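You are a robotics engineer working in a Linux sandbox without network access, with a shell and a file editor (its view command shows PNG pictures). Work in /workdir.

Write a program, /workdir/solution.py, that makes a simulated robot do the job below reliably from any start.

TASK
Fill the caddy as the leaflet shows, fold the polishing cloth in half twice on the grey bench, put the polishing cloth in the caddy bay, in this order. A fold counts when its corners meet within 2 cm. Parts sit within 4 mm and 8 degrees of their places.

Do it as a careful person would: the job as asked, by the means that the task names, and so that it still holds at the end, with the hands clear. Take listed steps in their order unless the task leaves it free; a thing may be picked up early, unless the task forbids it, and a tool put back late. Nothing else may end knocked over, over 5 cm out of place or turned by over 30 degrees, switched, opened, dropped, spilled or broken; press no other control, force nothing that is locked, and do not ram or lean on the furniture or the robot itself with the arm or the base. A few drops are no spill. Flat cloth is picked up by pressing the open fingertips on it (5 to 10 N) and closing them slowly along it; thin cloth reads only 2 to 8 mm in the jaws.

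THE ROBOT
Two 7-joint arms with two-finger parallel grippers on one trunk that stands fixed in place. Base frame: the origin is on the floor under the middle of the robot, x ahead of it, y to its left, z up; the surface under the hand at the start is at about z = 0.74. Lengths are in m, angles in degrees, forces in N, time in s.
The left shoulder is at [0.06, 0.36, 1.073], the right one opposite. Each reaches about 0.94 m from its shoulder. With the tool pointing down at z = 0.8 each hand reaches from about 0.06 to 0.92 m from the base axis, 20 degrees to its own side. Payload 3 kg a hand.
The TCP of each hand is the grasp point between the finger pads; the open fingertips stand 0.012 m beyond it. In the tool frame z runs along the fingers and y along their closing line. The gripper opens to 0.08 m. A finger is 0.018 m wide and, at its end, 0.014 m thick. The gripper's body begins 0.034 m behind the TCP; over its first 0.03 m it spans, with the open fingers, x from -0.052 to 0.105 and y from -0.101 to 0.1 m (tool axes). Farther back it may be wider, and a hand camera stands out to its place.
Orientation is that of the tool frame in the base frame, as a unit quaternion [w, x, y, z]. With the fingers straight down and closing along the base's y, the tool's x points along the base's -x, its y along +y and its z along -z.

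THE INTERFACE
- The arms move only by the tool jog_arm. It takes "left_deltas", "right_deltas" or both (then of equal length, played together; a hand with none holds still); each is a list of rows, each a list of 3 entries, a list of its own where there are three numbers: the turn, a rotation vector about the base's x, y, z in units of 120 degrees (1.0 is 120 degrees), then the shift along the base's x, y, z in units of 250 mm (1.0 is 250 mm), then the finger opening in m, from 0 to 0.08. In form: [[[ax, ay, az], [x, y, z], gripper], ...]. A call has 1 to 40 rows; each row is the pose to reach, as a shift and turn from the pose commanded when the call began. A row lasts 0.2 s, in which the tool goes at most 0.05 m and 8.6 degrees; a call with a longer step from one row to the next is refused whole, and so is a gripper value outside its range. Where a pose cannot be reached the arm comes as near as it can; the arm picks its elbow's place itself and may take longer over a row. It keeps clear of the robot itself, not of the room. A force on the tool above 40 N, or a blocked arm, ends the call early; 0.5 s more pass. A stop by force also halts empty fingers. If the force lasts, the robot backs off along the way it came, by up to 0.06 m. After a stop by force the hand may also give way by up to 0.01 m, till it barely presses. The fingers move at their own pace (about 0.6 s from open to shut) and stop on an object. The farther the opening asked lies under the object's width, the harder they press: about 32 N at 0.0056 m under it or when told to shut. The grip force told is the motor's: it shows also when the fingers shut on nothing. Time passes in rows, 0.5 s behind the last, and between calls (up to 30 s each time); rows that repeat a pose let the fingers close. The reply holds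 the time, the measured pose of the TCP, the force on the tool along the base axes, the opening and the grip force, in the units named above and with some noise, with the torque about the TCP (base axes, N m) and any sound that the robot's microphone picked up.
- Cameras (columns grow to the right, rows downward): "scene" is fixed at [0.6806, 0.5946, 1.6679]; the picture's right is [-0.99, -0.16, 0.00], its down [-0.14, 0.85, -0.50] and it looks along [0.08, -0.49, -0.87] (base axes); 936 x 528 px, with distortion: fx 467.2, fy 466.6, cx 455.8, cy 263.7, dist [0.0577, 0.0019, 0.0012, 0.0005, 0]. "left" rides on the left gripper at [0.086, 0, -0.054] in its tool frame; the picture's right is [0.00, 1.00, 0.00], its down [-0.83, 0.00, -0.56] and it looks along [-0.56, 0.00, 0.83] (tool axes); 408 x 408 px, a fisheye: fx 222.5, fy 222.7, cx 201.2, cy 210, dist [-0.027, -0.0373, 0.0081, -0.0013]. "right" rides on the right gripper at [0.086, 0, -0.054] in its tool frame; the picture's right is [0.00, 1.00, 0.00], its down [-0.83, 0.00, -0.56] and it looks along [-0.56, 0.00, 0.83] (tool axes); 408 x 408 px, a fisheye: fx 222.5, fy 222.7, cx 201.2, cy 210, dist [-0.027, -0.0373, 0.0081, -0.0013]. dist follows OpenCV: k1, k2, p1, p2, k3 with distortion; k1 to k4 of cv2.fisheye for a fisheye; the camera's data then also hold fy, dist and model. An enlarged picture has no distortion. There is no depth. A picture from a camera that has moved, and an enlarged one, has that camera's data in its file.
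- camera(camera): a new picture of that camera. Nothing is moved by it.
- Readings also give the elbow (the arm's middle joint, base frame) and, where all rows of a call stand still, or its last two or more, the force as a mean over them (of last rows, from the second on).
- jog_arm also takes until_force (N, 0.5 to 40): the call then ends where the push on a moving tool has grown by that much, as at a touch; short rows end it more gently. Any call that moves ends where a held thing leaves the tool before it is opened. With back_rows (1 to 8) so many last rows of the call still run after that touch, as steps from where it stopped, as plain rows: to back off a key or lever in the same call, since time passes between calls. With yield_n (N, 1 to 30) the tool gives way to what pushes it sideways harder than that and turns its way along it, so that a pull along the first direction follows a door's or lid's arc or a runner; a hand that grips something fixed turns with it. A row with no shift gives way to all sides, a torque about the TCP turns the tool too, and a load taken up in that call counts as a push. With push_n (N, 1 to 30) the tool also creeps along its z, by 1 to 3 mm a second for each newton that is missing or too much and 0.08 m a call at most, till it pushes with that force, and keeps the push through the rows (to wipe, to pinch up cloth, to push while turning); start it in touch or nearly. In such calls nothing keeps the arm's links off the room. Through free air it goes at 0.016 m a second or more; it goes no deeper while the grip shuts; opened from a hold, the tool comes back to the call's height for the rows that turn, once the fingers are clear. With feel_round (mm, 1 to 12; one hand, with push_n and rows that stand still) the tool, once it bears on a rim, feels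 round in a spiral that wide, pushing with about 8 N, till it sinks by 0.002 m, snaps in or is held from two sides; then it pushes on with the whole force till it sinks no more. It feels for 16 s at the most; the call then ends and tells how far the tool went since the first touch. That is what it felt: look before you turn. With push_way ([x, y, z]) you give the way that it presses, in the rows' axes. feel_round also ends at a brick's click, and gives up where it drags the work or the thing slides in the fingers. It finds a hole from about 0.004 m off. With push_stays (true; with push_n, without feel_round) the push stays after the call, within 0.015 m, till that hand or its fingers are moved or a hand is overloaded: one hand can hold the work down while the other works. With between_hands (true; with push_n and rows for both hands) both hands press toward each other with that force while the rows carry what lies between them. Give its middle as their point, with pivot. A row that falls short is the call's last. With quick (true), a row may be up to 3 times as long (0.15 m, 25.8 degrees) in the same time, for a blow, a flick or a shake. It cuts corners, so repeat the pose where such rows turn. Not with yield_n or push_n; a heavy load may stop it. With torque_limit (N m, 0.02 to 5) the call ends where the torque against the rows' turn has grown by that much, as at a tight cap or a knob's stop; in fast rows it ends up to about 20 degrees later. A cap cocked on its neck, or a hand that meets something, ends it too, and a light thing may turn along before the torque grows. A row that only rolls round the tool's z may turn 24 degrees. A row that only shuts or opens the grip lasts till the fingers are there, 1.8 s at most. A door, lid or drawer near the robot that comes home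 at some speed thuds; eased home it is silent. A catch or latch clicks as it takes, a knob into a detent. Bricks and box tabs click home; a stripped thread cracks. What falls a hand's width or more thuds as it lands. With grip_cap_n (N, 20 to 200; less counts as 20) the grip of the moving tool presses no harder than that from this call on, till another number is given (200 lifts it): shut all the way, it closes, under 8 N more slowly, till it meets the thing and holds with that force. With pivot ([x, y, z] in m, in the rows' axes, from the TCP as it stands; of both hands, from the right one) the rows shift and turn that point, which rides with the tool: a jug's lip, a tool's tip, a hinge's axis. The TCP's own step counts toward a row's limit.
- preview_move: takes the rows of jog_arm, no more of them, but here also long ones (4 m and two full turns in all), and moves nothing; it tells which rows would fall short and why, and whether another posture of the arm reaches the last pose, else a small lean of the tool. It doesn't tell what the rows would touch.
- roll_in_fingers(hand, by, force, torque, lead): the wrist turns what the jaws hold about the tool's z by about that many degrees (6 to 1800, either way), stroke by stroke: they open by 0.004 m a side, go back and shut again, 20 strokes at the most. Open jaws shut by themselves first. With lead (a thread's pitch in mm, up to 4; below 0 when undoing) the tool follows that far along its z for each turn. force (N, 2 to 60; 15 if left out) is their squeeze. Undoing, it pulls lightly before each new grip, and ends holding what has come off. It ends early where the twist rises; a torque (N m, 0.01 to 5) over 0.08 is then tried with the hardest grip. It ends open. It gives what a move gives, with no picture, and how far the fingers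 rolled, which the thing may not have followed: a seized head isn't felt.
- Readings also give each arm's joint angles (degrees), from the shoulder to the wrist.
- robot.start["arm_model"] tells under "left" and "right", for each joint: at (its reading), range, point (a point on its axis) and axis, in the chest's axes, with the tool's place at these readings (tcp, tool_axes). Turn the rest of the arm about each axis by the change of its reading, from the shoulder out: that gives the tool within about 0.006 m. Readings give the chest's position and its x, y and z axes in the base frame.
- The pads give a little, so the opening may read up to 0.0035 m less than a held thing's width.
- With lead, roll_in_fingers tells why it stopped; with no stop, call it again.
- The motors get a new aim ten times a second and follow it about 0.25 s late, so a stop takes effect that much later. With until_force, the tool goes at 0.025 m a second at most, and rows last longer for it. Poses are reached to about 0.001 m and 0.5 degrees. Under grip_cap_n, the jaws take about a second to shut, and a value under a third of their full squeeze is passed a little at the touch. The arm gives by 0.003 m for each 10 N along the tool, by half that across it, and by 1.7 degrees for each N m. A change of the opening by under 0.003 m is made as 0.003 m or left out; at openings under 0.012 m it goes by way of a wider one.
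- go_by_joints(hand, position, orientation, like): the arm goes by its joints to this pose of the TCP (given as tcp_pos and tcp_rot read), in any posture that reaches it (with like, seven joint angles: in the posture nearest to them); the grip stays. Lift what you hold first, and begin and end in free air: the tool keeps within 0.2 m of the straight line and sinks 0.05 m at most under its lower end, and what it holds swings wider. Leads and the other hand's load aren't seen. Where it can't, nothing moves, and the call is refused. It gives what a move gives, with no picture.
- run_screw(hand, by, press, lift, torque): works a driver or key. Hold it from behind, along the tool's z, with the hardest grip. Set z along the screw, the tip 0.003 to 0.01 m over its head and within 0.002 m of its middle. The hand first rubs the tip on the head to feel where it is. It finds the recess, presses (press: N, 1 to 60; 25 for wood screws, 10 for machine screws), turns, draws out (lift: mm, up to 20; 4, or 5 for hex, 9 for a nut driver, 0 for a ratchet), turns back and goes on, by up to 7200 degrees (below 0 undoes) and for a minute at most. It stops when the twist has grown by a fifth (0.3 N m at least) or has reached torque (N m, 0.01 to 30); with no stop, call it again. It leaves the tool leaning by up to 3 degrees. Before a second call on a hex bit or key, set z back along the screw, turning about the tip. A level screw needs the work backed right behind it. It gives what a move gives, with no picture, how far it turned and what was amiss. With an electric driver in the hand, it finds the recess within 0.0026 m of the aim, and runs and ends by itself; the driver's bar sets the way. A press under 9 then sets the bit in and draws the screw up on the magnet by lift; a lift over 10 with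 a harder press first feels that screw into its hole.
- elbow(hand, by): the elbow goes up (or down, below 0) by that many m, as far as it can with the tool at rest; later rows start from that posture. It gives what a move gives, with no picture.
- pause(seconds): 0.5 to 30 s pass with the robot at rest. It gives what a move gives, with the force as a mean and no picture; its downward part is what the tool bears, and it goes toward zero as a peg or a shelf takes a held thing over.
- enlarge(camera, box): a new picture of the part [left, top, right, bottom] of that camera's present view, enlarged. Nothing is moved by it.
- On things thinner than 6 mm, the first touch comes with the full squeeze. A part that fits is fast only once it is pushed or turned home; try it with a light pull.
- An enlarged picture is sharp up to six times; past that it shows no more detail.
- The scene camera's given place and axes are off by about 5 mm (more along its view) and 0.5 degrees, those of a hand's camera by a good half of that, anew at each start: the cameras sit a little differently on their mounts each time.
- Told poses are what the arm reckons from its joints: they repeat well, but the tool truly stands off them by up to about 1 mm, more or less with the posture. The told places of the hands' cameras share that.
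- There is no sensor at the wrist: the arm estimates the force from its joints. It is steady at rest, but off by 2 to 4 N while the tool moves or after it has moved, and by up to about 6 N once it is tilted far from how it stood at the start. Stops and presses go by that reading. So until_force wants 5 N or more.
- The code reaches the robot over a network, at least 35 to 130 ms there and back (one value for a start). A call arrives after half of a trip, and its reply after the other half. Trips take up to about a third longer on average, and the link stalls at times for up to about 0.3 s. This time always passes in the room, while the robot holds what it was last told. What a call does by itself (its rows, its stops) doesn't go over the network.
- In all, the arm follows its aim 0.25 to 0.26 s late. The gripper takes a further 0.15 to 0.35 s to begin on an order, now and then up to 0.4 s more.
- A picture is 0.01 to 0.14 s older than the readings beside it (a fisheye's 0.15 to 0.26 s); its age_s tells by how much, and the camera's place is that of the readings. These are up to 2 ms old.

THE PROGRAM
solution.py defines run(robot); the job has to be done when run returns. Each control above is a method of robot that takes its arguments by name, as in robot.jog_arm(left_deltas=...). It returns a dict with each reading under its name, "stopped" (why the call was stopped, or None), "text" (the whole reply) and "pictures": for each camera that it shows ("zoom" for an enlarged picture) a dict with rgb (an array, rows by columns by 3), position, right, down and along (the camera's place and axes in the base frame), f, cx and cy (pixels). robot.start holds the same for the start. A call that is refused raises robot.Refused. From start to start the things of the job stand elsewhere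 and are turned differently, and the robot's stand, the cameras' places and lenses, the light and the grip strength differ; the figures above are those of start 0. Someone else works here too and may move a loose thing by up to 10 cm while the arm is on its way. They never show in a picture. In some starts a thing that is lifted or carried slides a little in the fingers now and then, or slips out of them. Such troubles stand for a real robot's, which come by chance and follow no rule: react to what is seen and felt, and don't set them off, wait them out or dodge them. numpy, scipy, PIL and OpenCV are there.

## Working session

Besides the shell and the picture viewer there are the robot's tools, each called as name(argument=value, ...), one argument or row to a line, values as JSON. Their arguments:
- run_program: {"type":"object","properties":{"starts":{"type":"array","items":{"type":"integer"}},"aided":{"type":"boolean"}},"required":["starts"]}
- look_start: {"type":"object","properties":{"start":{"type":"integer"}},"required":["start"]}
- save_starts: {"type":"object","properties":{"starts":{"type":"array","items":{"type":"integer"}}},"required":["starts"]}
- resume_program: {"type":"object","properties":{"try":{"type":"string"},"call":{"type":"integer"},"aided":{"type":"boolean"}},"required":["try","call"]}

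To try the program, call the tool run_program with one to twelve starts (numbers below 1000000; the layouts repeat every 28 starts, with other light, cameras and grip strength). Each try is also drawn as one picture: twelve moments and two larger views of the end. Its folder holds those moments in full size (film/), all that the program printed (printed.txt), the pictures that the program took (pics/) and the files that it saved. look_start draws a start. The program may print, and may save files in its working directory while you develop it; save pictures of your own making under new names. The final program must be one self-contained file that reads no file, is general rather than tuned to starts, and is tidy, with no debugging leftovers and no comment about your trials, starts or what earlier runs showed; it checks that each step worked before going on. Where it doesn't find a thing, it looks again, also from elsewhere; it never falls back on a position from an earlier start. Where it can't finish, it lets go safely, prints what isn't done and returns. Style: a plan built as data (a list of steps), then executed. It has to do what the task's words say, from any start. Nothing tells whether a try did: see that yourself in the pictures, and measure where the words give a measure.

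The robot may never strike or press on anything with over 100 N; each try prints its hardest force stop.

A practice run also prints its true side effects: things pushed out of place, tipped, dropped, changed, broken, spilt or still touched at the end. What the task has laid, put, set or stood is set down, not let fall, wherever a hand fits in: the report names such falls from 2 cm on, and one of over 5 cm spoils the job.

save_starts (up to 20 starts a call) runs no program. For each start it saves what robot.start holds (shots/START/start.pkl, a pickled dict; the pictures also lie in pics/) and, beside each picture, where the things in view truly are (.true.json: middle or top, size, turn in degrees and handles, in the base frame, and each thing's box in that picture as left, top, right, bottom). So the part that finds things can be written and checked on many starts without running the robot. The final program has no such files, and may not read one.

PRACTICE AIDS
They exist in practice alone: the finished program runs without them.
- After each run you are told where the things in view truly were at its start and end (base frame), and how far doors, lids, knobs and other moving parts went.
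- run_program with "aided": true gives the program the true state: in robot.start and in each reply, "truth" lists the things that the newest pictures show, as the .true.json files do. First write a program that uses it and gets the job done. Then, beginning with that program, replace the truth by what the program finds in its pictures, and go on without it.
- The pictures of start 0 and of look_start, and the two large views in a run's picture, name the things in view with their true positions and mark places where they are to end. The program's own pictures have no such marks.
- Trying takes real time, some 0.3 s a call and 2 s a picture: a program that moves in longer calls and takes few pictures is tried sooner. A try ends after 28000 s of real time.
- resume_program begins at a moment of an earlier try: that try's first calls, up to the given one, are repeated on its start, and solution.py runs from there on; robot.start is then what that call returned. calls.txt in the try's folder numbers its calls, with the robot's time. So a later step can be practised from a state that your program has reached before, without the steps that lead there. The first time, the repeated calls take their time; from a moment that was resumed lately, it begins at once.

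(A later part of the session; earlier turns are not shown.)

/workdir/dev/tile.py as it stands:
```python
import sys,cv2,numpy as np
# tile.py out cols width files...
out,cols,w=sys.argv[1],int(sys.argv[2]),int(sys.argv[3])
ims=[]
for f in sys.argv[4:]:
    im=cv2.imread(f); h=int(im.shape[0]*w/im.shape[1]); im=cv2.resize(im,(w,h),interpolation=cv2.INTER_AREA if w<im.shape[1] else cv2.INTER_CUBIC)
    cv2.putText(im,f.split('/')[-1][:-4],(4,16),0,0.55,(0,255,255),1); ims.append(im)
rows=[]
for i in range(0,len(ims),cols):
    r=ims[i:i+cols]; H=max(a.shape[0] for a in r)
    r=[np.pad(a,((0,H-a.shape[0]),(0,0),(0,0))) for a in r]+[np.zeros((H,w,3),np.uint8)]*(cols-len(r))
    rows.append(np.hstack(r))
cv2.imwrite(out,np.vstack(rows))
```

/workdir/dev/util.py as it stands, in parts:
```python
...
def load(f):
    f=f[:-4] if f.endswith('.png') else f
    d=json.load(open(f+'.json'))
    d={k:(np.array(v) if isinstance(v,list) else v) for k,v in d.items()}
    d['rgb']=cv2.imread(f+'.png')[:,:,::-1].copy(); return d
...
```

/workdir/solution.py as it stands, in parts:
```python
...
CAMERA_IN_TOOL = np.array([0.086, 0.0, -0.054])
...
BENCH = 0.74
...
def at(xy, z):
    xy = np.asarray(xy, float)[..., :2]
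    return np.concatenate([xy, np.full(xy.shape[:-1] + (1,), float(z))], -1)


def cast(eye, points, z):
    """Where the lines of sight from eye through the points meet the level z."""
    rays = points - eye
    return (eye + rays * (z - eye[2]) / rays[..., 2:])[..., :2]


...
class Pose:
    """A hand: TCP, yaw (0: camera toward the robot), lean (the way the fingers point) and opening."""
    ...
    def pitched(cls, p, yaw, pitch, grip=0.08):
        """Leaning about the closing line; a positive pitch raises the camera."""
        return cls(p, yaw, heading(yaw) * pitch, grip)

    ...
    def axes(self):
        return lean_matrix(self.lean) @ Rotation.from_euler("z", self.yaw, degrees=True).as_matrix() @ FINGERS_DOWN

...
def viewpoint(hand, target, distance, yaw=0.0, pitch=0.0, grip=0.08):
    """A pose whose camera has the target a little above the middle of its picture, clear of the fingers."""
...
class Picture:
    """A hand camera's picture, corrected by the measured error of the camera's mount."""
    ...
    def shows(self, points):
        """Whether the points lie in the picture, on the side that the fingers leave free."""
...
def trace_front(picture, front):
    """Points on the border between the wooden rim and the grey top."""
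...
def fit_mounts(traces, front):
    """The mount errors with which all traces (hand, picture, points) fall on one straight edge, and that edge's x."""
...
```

run_program(
  starts=[0,7,15,22],
  aided=true,
)

```text
start 0: the program ran to its end; ended at 36 s after 32 calls; force stops 0; side effects: none; picture: runs/043_start0/film.png
truly, at the start (base frame, m): care caddy middle [0.741, 0.37, 0.752], turned -88.0 degrees; pocket spray middle [0.738, -0.225, 0.789], turned -90.0 degrees; swab tube middle [0.83, -0.212, 0.776], turned -110.0 degrees; dusting brush middle [0.634, -0.246, 0.781], turned -89.0 degrees; polishing cloth middle [0.741, 0.036, 0.755], its own corners [[0.773, 0.102, 0.746], [0.71, 0.059, 0.741], [0.699, -0.083, 0.741], [0.845, 0.063, 0.741]], 25% lying open; grey bench top [0.938, 0.125, 0.74], turned -90.0 degrees; caddy bay top [0.713, 0.369, 0.744], turned -88.0 degrees
truly, at the end (base frame, m): care caddy middle [0.8, 0.395, 0.752], turned -87.0 degrees; pocket spray middle [0.738, -0.225, 0.789], turned -90.0 degrees; swab tube middle [0.83, -0.212, 0.776], turned -110.0 degrees; dusting brush middle [0.634, -0.246, 0.781], turned -93.0 degrees; polishing cloth middle [0.741, 0.036, 0.755], its own corners [[0.773, 0.102, 0.746], [0.71, 0.059, 0.741], [0.699, -0.083, 0.741], [0.845, 0.063, 0.741]], 25% lying open; grey bench top [0.938, 0.125, 0.74], turned -90.0 degrees; caddy bay top [0.772, 0.393, 0.744], turned -87.0 degrees
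front [np.float64(0.5248393058776856), np.float64(0.5227682828903198)] 0.5379999999999999
None [array([ 0.0001, -0.0004, -0.0004]), array([-0.    , -0.0001, -0.0001])] 4.1
None [array([ 0.0005, -0.0001, -0.0005]), array([ 0.    , -0.0002,  0.0002])] 6.3
None [array([ 0.0004, -0.0006,  0.0001]), array([-0.0002, -0.0003, -0.0002])] 8.1
None [array([ 0.0001, -0.0002, -0.0003]), array([-0.    ,  0.0003, -0.0003])] 12.0
None [array([ 0.0001, -0.0004,  0.0001]), array([-0.0008,  0.0002, -0.0004])] 13.9
None [array([-0.0002, -0.0002,  0.0002]), array([-0.0002, -0.0003,  0.0005])] 16.1
None [array([-0.    , -0.0005, -0.0001]), array([-0.0005, -0.0002,  0.0002])] 19.6
{'left': array([ 0.3,  0.3, -4.3, -6. , 11.1,  7.7]), 'right': array([ 0.7, -1.8, -3.9, -3.3,  3.4,  0.1])} 0.530846005718164
Caddy(centre=array([0.79883931, 0.3944    ]), yaw=np.float64(-87.0)) [0.741, 0.37, 0.752] -88.0
1.1099491119384766
Sighting(foot=array([ 0.73757841, -0.22552823,  0.74      ]), axis=array([0., 0., 1.])) [0.738, -0.225, 0.789]
Sighting(foot=array([ 0.83028177, -0.21248758,  0.74      ]), axis=array([0., 0., 1.])) [0.83, -0.212, 0.776]
Sighting(foot=array([ 0.63408317, -0.24777769,  0.74      ]), axis=array([0., 0., 1.])) [0.634, -0.246, 0.781]
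0.9544270038604736
pocket spray [-90.9 157.7]
swab tube [-20.3 158.8]
dusting brush [ 44.  160.2]
pocket spray [-90.2 156.7]
swab tube [-19.6 158.2]
dusting brush [ 44.  158.8]

start 7: the program ran to its end; ended at 34 s after 32 calls; force stops 0; side effects: none; picture: runs/043_start7/film.png
truly, at the start (base frame, m): care caddy middle [0.541, 0.385, 0.752], turned -89.0 degrees; pocket spray middle [0.538, -0.225, 0.789], turned -90.0 degrees; swab tube middle [0.652, -0.209, 0.776], turned -105.0 degrees; dusting brush middle [0.422, -0.214, 0.781], turned -101.0 degrees; polishing cloth middle [0.541, 0.036, 0.755], its own corners [[0.573, 0.102, 0.746], [0.51, 0.059, 0.741], [0.499, -0.083, 0.741], [0.645, 0.063, 0.741]], 25% lying open; grey bench top [0.738, 0.125, 0.74], turned -90.0 degrees; caddy bay top [0.513, 0.384, 0.744], turned -89.0 degrees
truly, at the end (base frame, m): care caddy middle [0.541, 0.385, 0.752], turned -89.0 degrees; pocket spray middle [0.538, -0.225, 0.789], turned -90.0 degrees; swab tube middle [0.652, -0.209, 0.776], turned -105.0 degrees; dusting brush middle [0.422, -0.214, 0.781], turned -101.0 degrees; polishing cloth middle [0.541, 0.036, 0.755], its own corners [[0.573, 0.102, 0.746], [0.51, 0.059, 0.741], [0.499, -0.083, 0.741], [0.645, 0.063, 0.741]], 25% lying open; grey bench top [0.738, 0.125, 0.74], turned -90.0 degrees; caddy bay top [0.513, 0.384, 0.744], turned -89.0 degrees; care caddy leaflet middle [0.945, 0.147, 0.873], turned -90.0 degrees
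front [np.float64(0.33565817177295687), np.float64(0.32772802710533144)] 0.33799999999999997
None [array([ 0.0002,  0.0001, -0.0003]), array([0.    , 0.    , 0.0002])] 3.8
None [array([-0.0001, -0.0003, -0.0001]), array([0.0001, 0.    , 0.0004])] 6.1
None [array([ 0.0006, -0.0003,  0.    ]), array([-0.0002, -0.0001,  0.0003])] 8.3
None [array([0.0073, 0.0056, 0.0019]), array([ 0.0123, -0.0085,  0.004 ])] 11.9
None [array([ 0.0001, -0.0003, -0.0001]), array([-0.0005, -0.0004, -0.0004])] 14.0
stopped in row 5 (right hand): the arm was blocked (forearm on something outside); the commanded pose is now the measured one [array([ 0.0275,  0.0001, -0.0888]), array([ 0.0265,  0.001 , -0.0926])] 15.8
stopped in row 7 (right hand): the arm was blocked (forearm on something outside); the commanded pose is now the measured one [array([ 0.0306, -0.0366,  0.0439]), array([0.0291, 0.0354, 0.0428])] 18.9
{'left': array([ 2.7, -2.2, -7.1,  4.9,  9.2, -1.9]), 'right': array([-3.8, -3.3, -8.5, -8.3,  7.9,  1.2])} 0.33219972452343477
Caddy(centre=array([0.54205817, 0.386     ]), yaw=np.float64(-89.25)) [0.541, 0.385, 0.752] -89.0
0.8814356327056885
Sighting(foot=array([ 0.53758424, -0.22576082,  0.74      ]), axis=array([0., 0., 1.])) [0.538, -0.225, 0.789]
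Sighting(foot=array([ 0.6529898, -0.209898 ,  0.74     ]), axis=array([0., 0., 1.])) [0.652, -0.209, 0.776]
Sighting(foot=array([ 0.4224239 , -0.21551551,  0.74      ]), axis=array([0., 0., 1.])) [0.422, -0.214, 0.781]
1.274244785308838
pocket spray [-65.5  99.7]
swab tube [ 4.6 99.6]
dusting brush [68.4 99.5]
pocket spray [-65.2  99.1]
swab tube [ 4.3 99.6]
dusting brush [68.7 99.4]

start 15: the program ran to its end; ended at 36 s after 32 calls; force stops 0; side effects: none; picture: runs/043_start15/film.png
truly, at the start (base frame, m): care caddy middle [0.854, 0.251, 0.752], turned -9.0 degrees; pocket spray middle [0.738, -0.225, 0.789], turned -90.0 degrees; swab tube middle [0.83, -0.226, 0.776], turned -90.0 degrees; dusting brush middle [0.627, -0.216, 0.781], turned -68.0 degrees; polishing cloth middle [0.739, 0.039, 0.754], its own corners [[0.771, 0.109, 0.741], [0.704, 0.051, 0.741], [0.688, -0.074, 0.741], [0.853, 0.071, 0.741]], 28% lying open; grey bench top [0.938, 0.125, 0.74], turned -90.0 degrees; caddy bay top [0.85, 0.223, 0.744], turned -9.0 degrees
truly, at the end (base frame, m): care caddy middle [0.854, 0.251, 0.752], turned -9.0 degrees; pocket spray middle [0.738, -0.225, 0.789], turned -90.0 degrees; swab tube middle [0.83, -0.226, 0.776], turned -90.0 degrees; dusting brush middle [0.669, -0.208, 0.753], turned -82.0 degrees; polishing cloth middle [0.739, 0.039, 0.754], its own corners [[0.771, 0.109, 0.741], [0.704, 0.051, 0.741], [0.688, -0.074, 0.741], [0.853, 0.071, 0.741]], 28% lying open; grey bench top [0.938, 0.125, 0.74], turned -90.0 degrees; caddy bay top [0.85, 0.223, 0.744], turned -9.0 degrees; care caddy leaflet middle [1.14, 0.17, 0.873], turned -95.0 degrees
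front [np.float64(0.524699205160141), np.float64(0.5200149059295655)] 0.5379999999999999
None [array([0.0005, 0.0003, 0.0002]), array([ 0.0001, -0.0003, -0.0002])] 4.0
None [array([-0.0001,  0.0001,  0.    ]), array([-0.    ,  0.0001, -0.0004])] 6.4
None [array([ 0.0003,  0.    , -0.0004]), array([-0.0001, -0.0001,  0.0005])] 8.4
None [array([-0.0001, -0.0005, -0.0002]), array([-0.0002, -0.    , -0.0002])] 12.7
None [array([-0.0003,  0.0002, -0.0003]), array([-0.0006, -0.0003,  0.    ])] 14.9
None [array([ 0.0001, -0.0002,  0.    ]), array([-0.0006,  0.0001,  0.0003])] 17.3
None [array([-0.0002,  0.    ,  0.0003]), array([-0.0004,  0.0007,  0.    ])] 21.1
{'left': array([ 3.4,  1.6, -7.2,  1.8,  7.3,  6. ]), 'right': array([-2.9, -1.2, -2.2, -3.3, -1.2, -8.2])} 0.5311870355215621
Caddy(centre=array([0.85229921, 0.25      ]), yaw=np.float64(-9.0)) [0.854, 0.251, 0.752] -9.0
1.2967028617858887
Sighting(foot=array([ 0.73811556, -0.22431888,  0.74      ]), axis=array([0., 0., 1.])) [0.738, -0.225, 0.789]
Sighting(foot=array([ 0.83150964, -0.22534689,  0.74      ]), axis=array([0., 0., 1.])) [0.83, -0.226, 0.776]
Sighting(foot=array([ 0.62906997, -0.21365271,  0.752     ]), axis=array([0.99026807, 0.1391731 , 0.        ])) [0.627, -0.216, 0.781]
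0.6142992973327637
pocket spray [-65.4  97.6]
swab tube [ 4.9 97.3]
dusting brush [68.8 97. ]
pocket spray [-65.5  98.4]
swab tube [ 5.1 96.7]
dusting brush [69.1 96.5]

start 22: the program crashed; ended at 26 s after 26 calls; force stops 0; side effects: none; picture: runs/043_start22/film.png
truly, at the start (base frame, m): care caddy middle [0.601, 0.253, 0.752], turned 5.0 degrees; pocket spray middle [0.488, -0.275, 0.789], turned -90.0 degrees; swab tube middle [0.578, -0.275, 0.776], turned -90.0 degrees; dusting brush middle [0.4, -0.246, 0.781], turned -101.0 degrees; polishing cloth middle [0.491, -0.014, 0.755], its own corners [[0.523, 0.052, 0.746], [0.46, 0.009, 0.741], [0.449, -0.133, 0.741], [0.595, 0.013, 0.741]], 25% lying open; grey bench top [0.688, 0.075, 0.74], turned -90.0 degrees; caddy bay top [0.603, 0.225, 0.744], turned 5.0 degrees; care caddy leaflet middle [0.893, 0.155, 0.873], turned -81.0 degrees
truly, at the end (base frame, m): care caddy middle [0.601, 0.253, 0.752], turned 5.0 degrees; pocket spray middle [0.488, -0.275, 0.789], turned -90.0 degrees; swab tube middle [0.578, -0.275, 0.776], turned -90.0 degrees; dusting brush middle [0.411, -0.219, 0.753], turned -28.0 degrees; polishing cloth middle [0.491, -0.014, 0.755], its own corners [[0.523, 0.052, 0.746], [0.46, 0.009, 0.741], [0.449, -0.133, 0.741], [0.595, 0.013, 0.741]], 25% lying open; grey bench top [0.688, 0.075, 0.74], turned -90.0 degrees; caddy bay top [0.603, 0.225, 0.744], turned 5.0 degrees
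front [np.float64(0.278550261259079), np.float64(0.27739770114421847)] 0.2879999999999999
None [array([-0.0001, -0.0004, -0.0003]), array([-0.0008, -0.0003, -0.0001])] 4.0
None [array([-0.0002, -0.0004,  0.0005]), array([-0.0007, -0.0001,  0.0001])] 6.4
None [array([ 0.0049,  0.0005, -0.0039]), array([ 0.0048, -0.0008, -0.0041])] 11.0
None [array([0.106 , 0.0721, 0.0234]), array([ 0.1066, -0.0726,  0.0236])] 12.2
None [array([0.0004, 0.0002, 0.0003]), array([-0.0005, -0.0001, -0.0006])] 16.2
None [array([ 0.    ,  0.0002, -0.0004]), array([-0.0006, -0.0008, -0.0002])] 18.6
None [array([ 0.0099, -0.0205,  0.0554]), array([0.0094, 0.0201, 0.0547])] 21.4
{'left': array([-3.3,  0.5,  1.5, -2. ,  4.8,  2. ]), 'right': array([-4.1, -0.2,  3.3, -6. ,  3. ,  1. ])} 0.28152223129146137
Traceback (most recent call last):
  File "solution.py", line 564, in run
    rig.move({"left":viewpoint("left",[front+0.26,0.33,BENCH],0.42),"right":viewpoint("right",[front+0.2,-0.25,BENCH],0.34,-45,16)},rest=2)
    ~~~~~~~~^^^^^^^^^^^^^^^^^^^^^^^^^^^^^^^^^^^^^^^^^^^^^^^^^^^^^^^^^^^^^^^^^^^^^^^^^^^^^^^^^^^^^^^^^^^^^^^^^^^^^^^^^^^^^^^^^^^^^^^^^^^^^^^
  File "solution.py", line 515, in move
    stopped = self.travel(paths, **options)
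  File "solution.py", line 511, in travel
    return self.play({hand: rows[hand] + [now[hand]] * rest for hand in paths}, **options)
           ~~~~~~~~~^^^^^^^^^^^^^^^^^^^^^^^^^^^^^^^^^^^^^^^^^^^^^^^^^^^^^^^^^^^^^^^^^^^^^^
  File "solution.py", line 483, in play
    self.reading = self.robot.jog_arm(**deltas, **options)
                   ~~~~~~~~~~~~~~~~~~^^^^^^^^^^^^^^^^^^^^^
Refused: row 1 steps farther than a row can; nothing moved
```

```bash
cd /workdir; ls runs/043_start0; python3 dev/tile.py out/a.png 6 312 $(ls runs/043_start0/pics/*.png | grep -v /000_) $(ls runs/043_start22/pics/*.png | grep -v /000_ | tail -4)
```

```text
calls.txt
film
film.png
pics
printed.txt
solution.py
views.pkl
```

View /workdir/out/a.png

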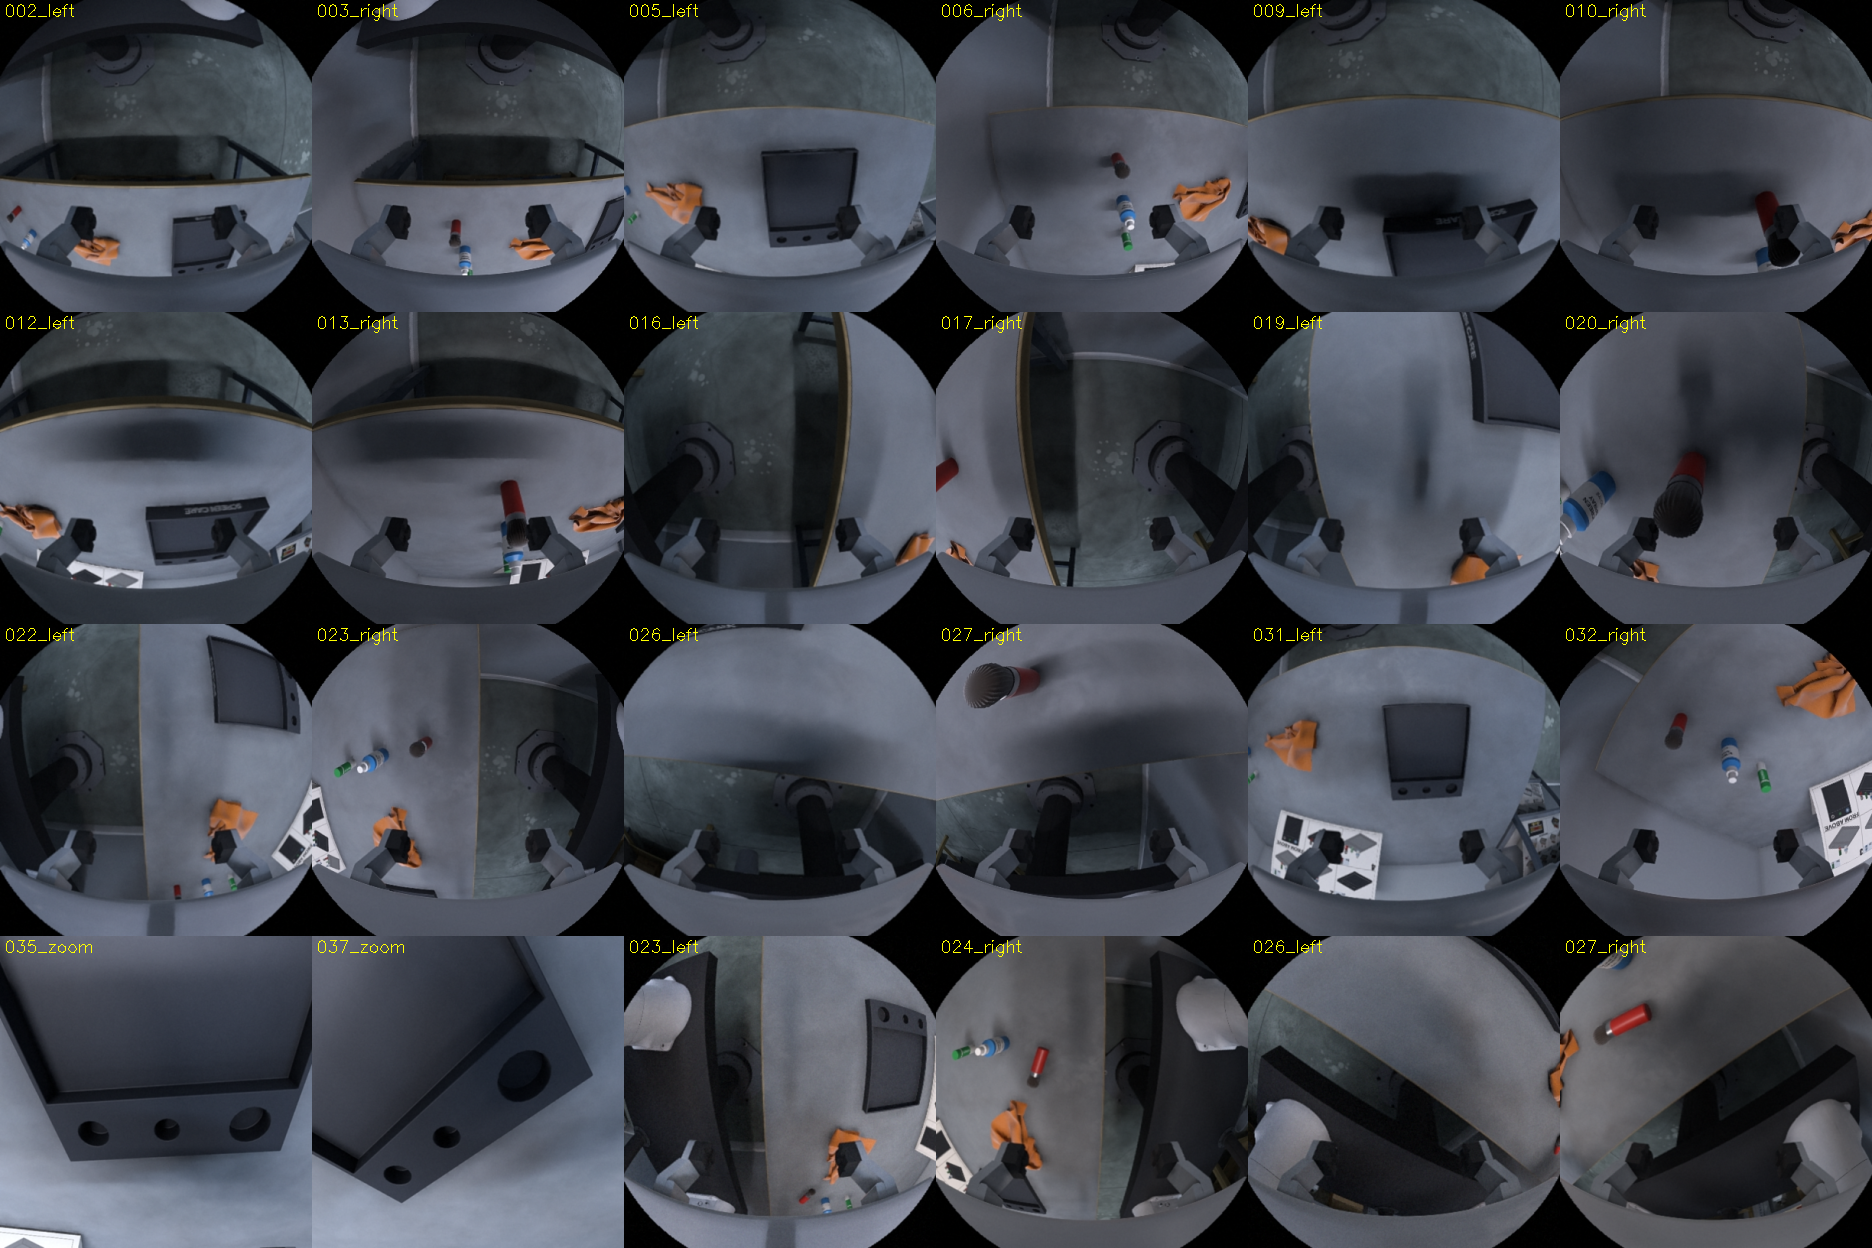

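View /workdir/runs/043_start7/film.png

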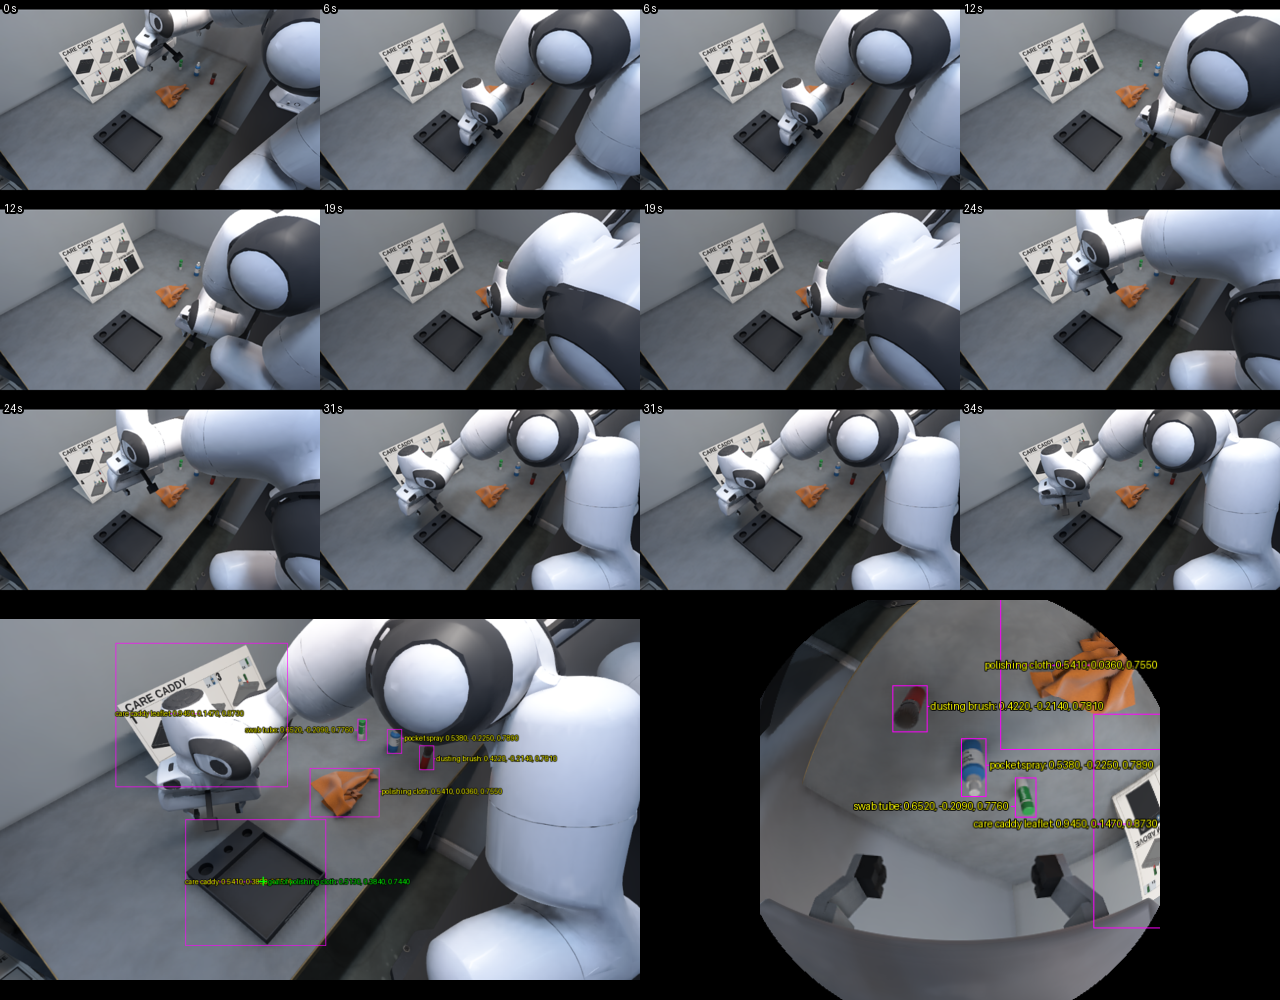

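```bash
cd /workdir; cat > dev/v2.py <<'E'
import sys,pickle,json,time; sys.path.insert(0,'/workdir')
from solution import *
d=pickle.load(open('shots/0/start.pkl','rb')); lens=d['pictures']['left']
AX=np.array([[0, 1, 0], [-0.827, 0, -0.562], [-0.562, 0, 0.827]])
def pic(pose,m=np.zeros(6)):
    return Picture({**lens,**dict(zip(("right","down","along"),AX@pose.axes.T),position=pose.p+pose.axes@CAMERA_IN_TOOL)},pose.axes,m)
def moved(p,pts,m):
    eye=p.eye+p.tool@m[:3]; rays=Rotation.from_rotvec(p.tool@m[3:]).apply(pts-p.eye); return cast(eye,eye+rays,BENCH)
def evaluate(views):
    J=[];nz=[]
    H=np.diag([0]+[1/0.003**2]*3+[1/0.005**2]*3)
    for a,z,yaw,pitch in views:
        P=Pose.pitched([a,0,z],yaw,pitch); p=pic(P); pts=np.array([[0,y,BENCH] for y in np.arange(-0.3,0.3,0.016)]); pts=pts[p.shows(pts)]
        if len(pts)<3: print('none',a,z,yaw,pitch); continue
        J=np.column_stack([-np.ones(len(pts))]+[(moved(p,pts,np.eye(6)[k]*1e-5)-pts[:,:2])[:,0]/1e-5 for k in range(6)])
        y=pts[:,1]-p.eye[1]; C=0.0005**2*(np.eye(len(pts))+1)+0.0015**2*np.outer(y,y)
        H+=J.T@np.linalg.solve(C,J)
    S=np.linalg.inv(H); out=[]
    for dist,yaw,pitch in ((0.36,0,-15),(0.2,0,0)):
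        p=pic(viewpoint('left',[0.5,0.2,BENCH],dist,yaw,pitch)); 
        for q in ([0.5,0.2],[0.64,0.34] if dist>.3 else [0.55,0.25]):
            pts=at([q],BENCH); G=np.array([(moved(p,pts,np.eye(6)[k]*1e-5)-pts[:,:2])[0]/1e-5 for k in range(6)]).T
            out.append(np.sqrt(np.diag(G@S[1:,1:]@G.T)))
    return (np.sqrt(np.diag(S))*1000).round(1),(np.array(out)*1000).round(1).tolist()
print(evaluate([]))
print(evaluate([(0.08,1.02,0,-15),(0.08,0.87,0,-15),(0.0,0.87,0,0),(0.0,0.87,-90,-10),(0.12,0.87,-90,-10),(0.05,1.02,-90,-10),(0.05,0.87,-150,0)]))
print(evaluate([(0.08,1.02,0,-15),(0.1,0.87,0,-20),(0.0,0.87,0,0),(-0.03,0.87,-90,-10),(0.14,0.87,-90,-10),(0.05,1.02,-90,-10)]))
print(evaluate([(0.08,1.05,0,-15),(0.1,0.87,0,-20),(0.0,0.87,-90,-10),(0.14,0.87,-90,-10),(0.05,1.05,-90,-10),(0.02,0.87,-180,0)]))
print(evaluate([(0.08,1.05,0,-15),(0.1,0.87,0,-20),(0.0,0.87,-90,-10),(0.14,0.87,-90,-10),(0.02,0.87,-180,0)]))
print(evaluate([(0.08,1.05,0,-15),(0.1,0.87,0,-20),(0.0,0.87,-60,-10),(0.14,0.87,-100,-10),(0.0,1.0,-120,0),(0.02,0.87,-180,0)]))
print(evaluate([(0.08,1.05,0,-15),(0.06,0.87,40,-15),(0.0,0.87,-60,-10),(0.14,0.87,-100,-10),(0.0,1.0,-120,0),(0.02,0.87,-180,0)]))
E
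python3 dev/v2.py
python3 - <<'E'
import sys,pickle; sys.path.insert(0,'/workdir')
from solution import *
for s,F in ((0,.5308),(7,.3322),(15,.5312)):
    out,T=pickle.load(open(f'/workdir/runs/043_start{s}/views.pkl','rb'))
    tr=[(h,Picture(d,t,np.zeros(6))) for h,d,t in out[:14]]; tr=[(h,p,trace_front(p,F-0.003)) for h,p in tr]
    m,e=fit_mounts(tr,F)
    for h,p,pts in tr[::2]:
        eye=p.eye+p.tool@m[h][:3]; r=cast(eye,eye+Rotation.from_rotvec(p.tool@m[h][3:]).apply(pts-p.eye),BENCH)[:,0]-e
        print(s,h,len(pts),(r[::2]*1000).round(1))
E
```

```text
0 left 37 [ 0.1  0.1 -0.1 -0.   0.  -0.1  0.2  0.1  0.  -0.2 -0.2  0.1 -0.1 -0.3
 -0.3 -0.   0.3  0.5  0.5]
0 left 20 [0.9 0.7 0.5 0.5 0.5 0.4 0.5 0.5 0.4 0.6]
0 left 21 [-0.2 -0.2 -0.4 -0.3 -0.5 -0.7 -0.5 -0.7 -0.7 -0.7 -0.7]
0 left 10 [-0.1 -0.1 -0.   0.   0.1]
0 left 9 [ 0.2 -0.   0.1 -0.  -0. ]
0 left 27 [-0.5  0.1  0.2 -0.   0.1 -0.1  0.2  0.1  0.  -0.2 -0.2 -0.1  0.1  0. ]
0 left 30 [ 0.5  0.3  0.3  0.1  0.1 -0.2 -0.1 -0.3  0.  -0.2 -0.2  0.   0.2  0.3
  0.4]
7 left 37 [ 0.8  0.2  0.4  0.1 -0.   0.2 -0.1  0.2 -0.   0.1  0.1 -0.1 -0.3 -0.
 -0.  -0.1 -0.1  0.1  0.4]
7 left 19 [0.6 0.6 0.5 0.6 0.4 0.3 0.4 0.5 0.7 0.9]
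7 left 19 [-0.2 -0.2 -0.1 -0.2 -0.5 -0.5 -0.5 -0.4 -0.5 -0.4]
7 left 10 [-0.1 -0.1 -0.2 -0.1 -0. ]
7 left 9 [-0.7 -1.  -0.1  0.   0.1]
7 left 19 [-0.7 -0.3 -0.4 -0.1 -0.1 -0.1  0.1  0.1  0.   0.1]
7 left 17 [ 0.4 -1.  -0.2  0.8  0.7  0.6  0.6  0.5  0.6]
15 left 37 [ 0.4  0.   0.3  0.1  0.1  0.2 -0.1 -0.1 -0.  -0.   0.1  0.   0.  -0.1
  0.   0.1  0.1  0.4  0.4]
15 left 20 [0.5 0.5 0.4 0.3 0.2 0.2 0.3 0.4 0.4 0.5]
15 left 21 [-0.  -0.2 -0.2 -0.3 -0.1 -0.2 -0.4 -0.4 -0.3 -0.2  0.1]
15 left 10 [-0.3 -0.3 -0.1 -0.1  0.1]
15 left 9 [-0.3 -0.6 -0.2 -0.2 -0.1]
15 left 27 [-0.2 -0.2  0.4  0.2  0.2  0.1  0.4  0.   0.   0.1 -0.1  0.   0.1  0.3]
15 left 31 [ 0.4  0.4  0.5  0.3  0.3 -0.1 -0.  -0.1  0.  -0.1 -0.1 -0.1  0.   0.1
  0.2  0.4]Traceback (most recent call last):
  File "/workdir/dev/v2.py", line 25, in <module>
    print(evaluate([]))
          ~~~~~~~~^^^^
  File "/workdir/dev/v2.py", line 18, in evaluate
    S=np.linalg.inv(H); out=[]
    ainv = _umath_linalg.inv(a, signature=signature)
    raise LinAlgError("Singular matrix")
numpy.linalg.LinAlgError: Singular matrix
```

```bash
cd /workdir; sed -i 's/H=np.diag(\[0\]/H=np.diag([1]/' dev/v2.py; python3 dev/v2.py
```

```text
(array([1000.,    3.,    3.,    3.,    5.,    5.,    5.]), [[3.5, 3.5], [4.1, 3.9], [3.4, 3.2], [3.8, 3.3]])
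(array([0.5, 0.8, 0.9, 0.9, 2.6, 2.4, 1. ]), [[0.5, 0.6], [0.7, 0.9], [0.4, 0.6], [0.4, 0.7]])
(array([2.2, 2.1, 2.2, 0.8, 3. , 2.4, 1. ]), [[2.2, 2.3], [2.3, 2.4], [2.2, 2.2], [2.4, 2.3]])
(array([0.4, 0.7, 0.8, 0.9, 2.4, 2.3, 1. ]), [[0.4, 0.5], [0.7, 0.8], [0.3, 0.5], [0.4, 0.6]])
(array([0.4, 0.8, 0.9, 1. , 3.2, 2.4, 1.2]), [[0.4, 0.7], [0.8, 1.2], [0.3, 0.5], [0.4, 0.7]])
(array([0.3, 0.7, 0.9, 0.7, 2.8, 2.2, 1.1]), [[0.4, 0.6], [0.7, 0.9], [0.3, 0.5], [0.4, 0.6]])
(array([0.3, 0.7, 0.8, 0.7, 2.9, 2.2, 1.1]), [[0.4, 0.5], [0.7, 0.8], [0.3, 0.4], [0.4, 0.5]])
```

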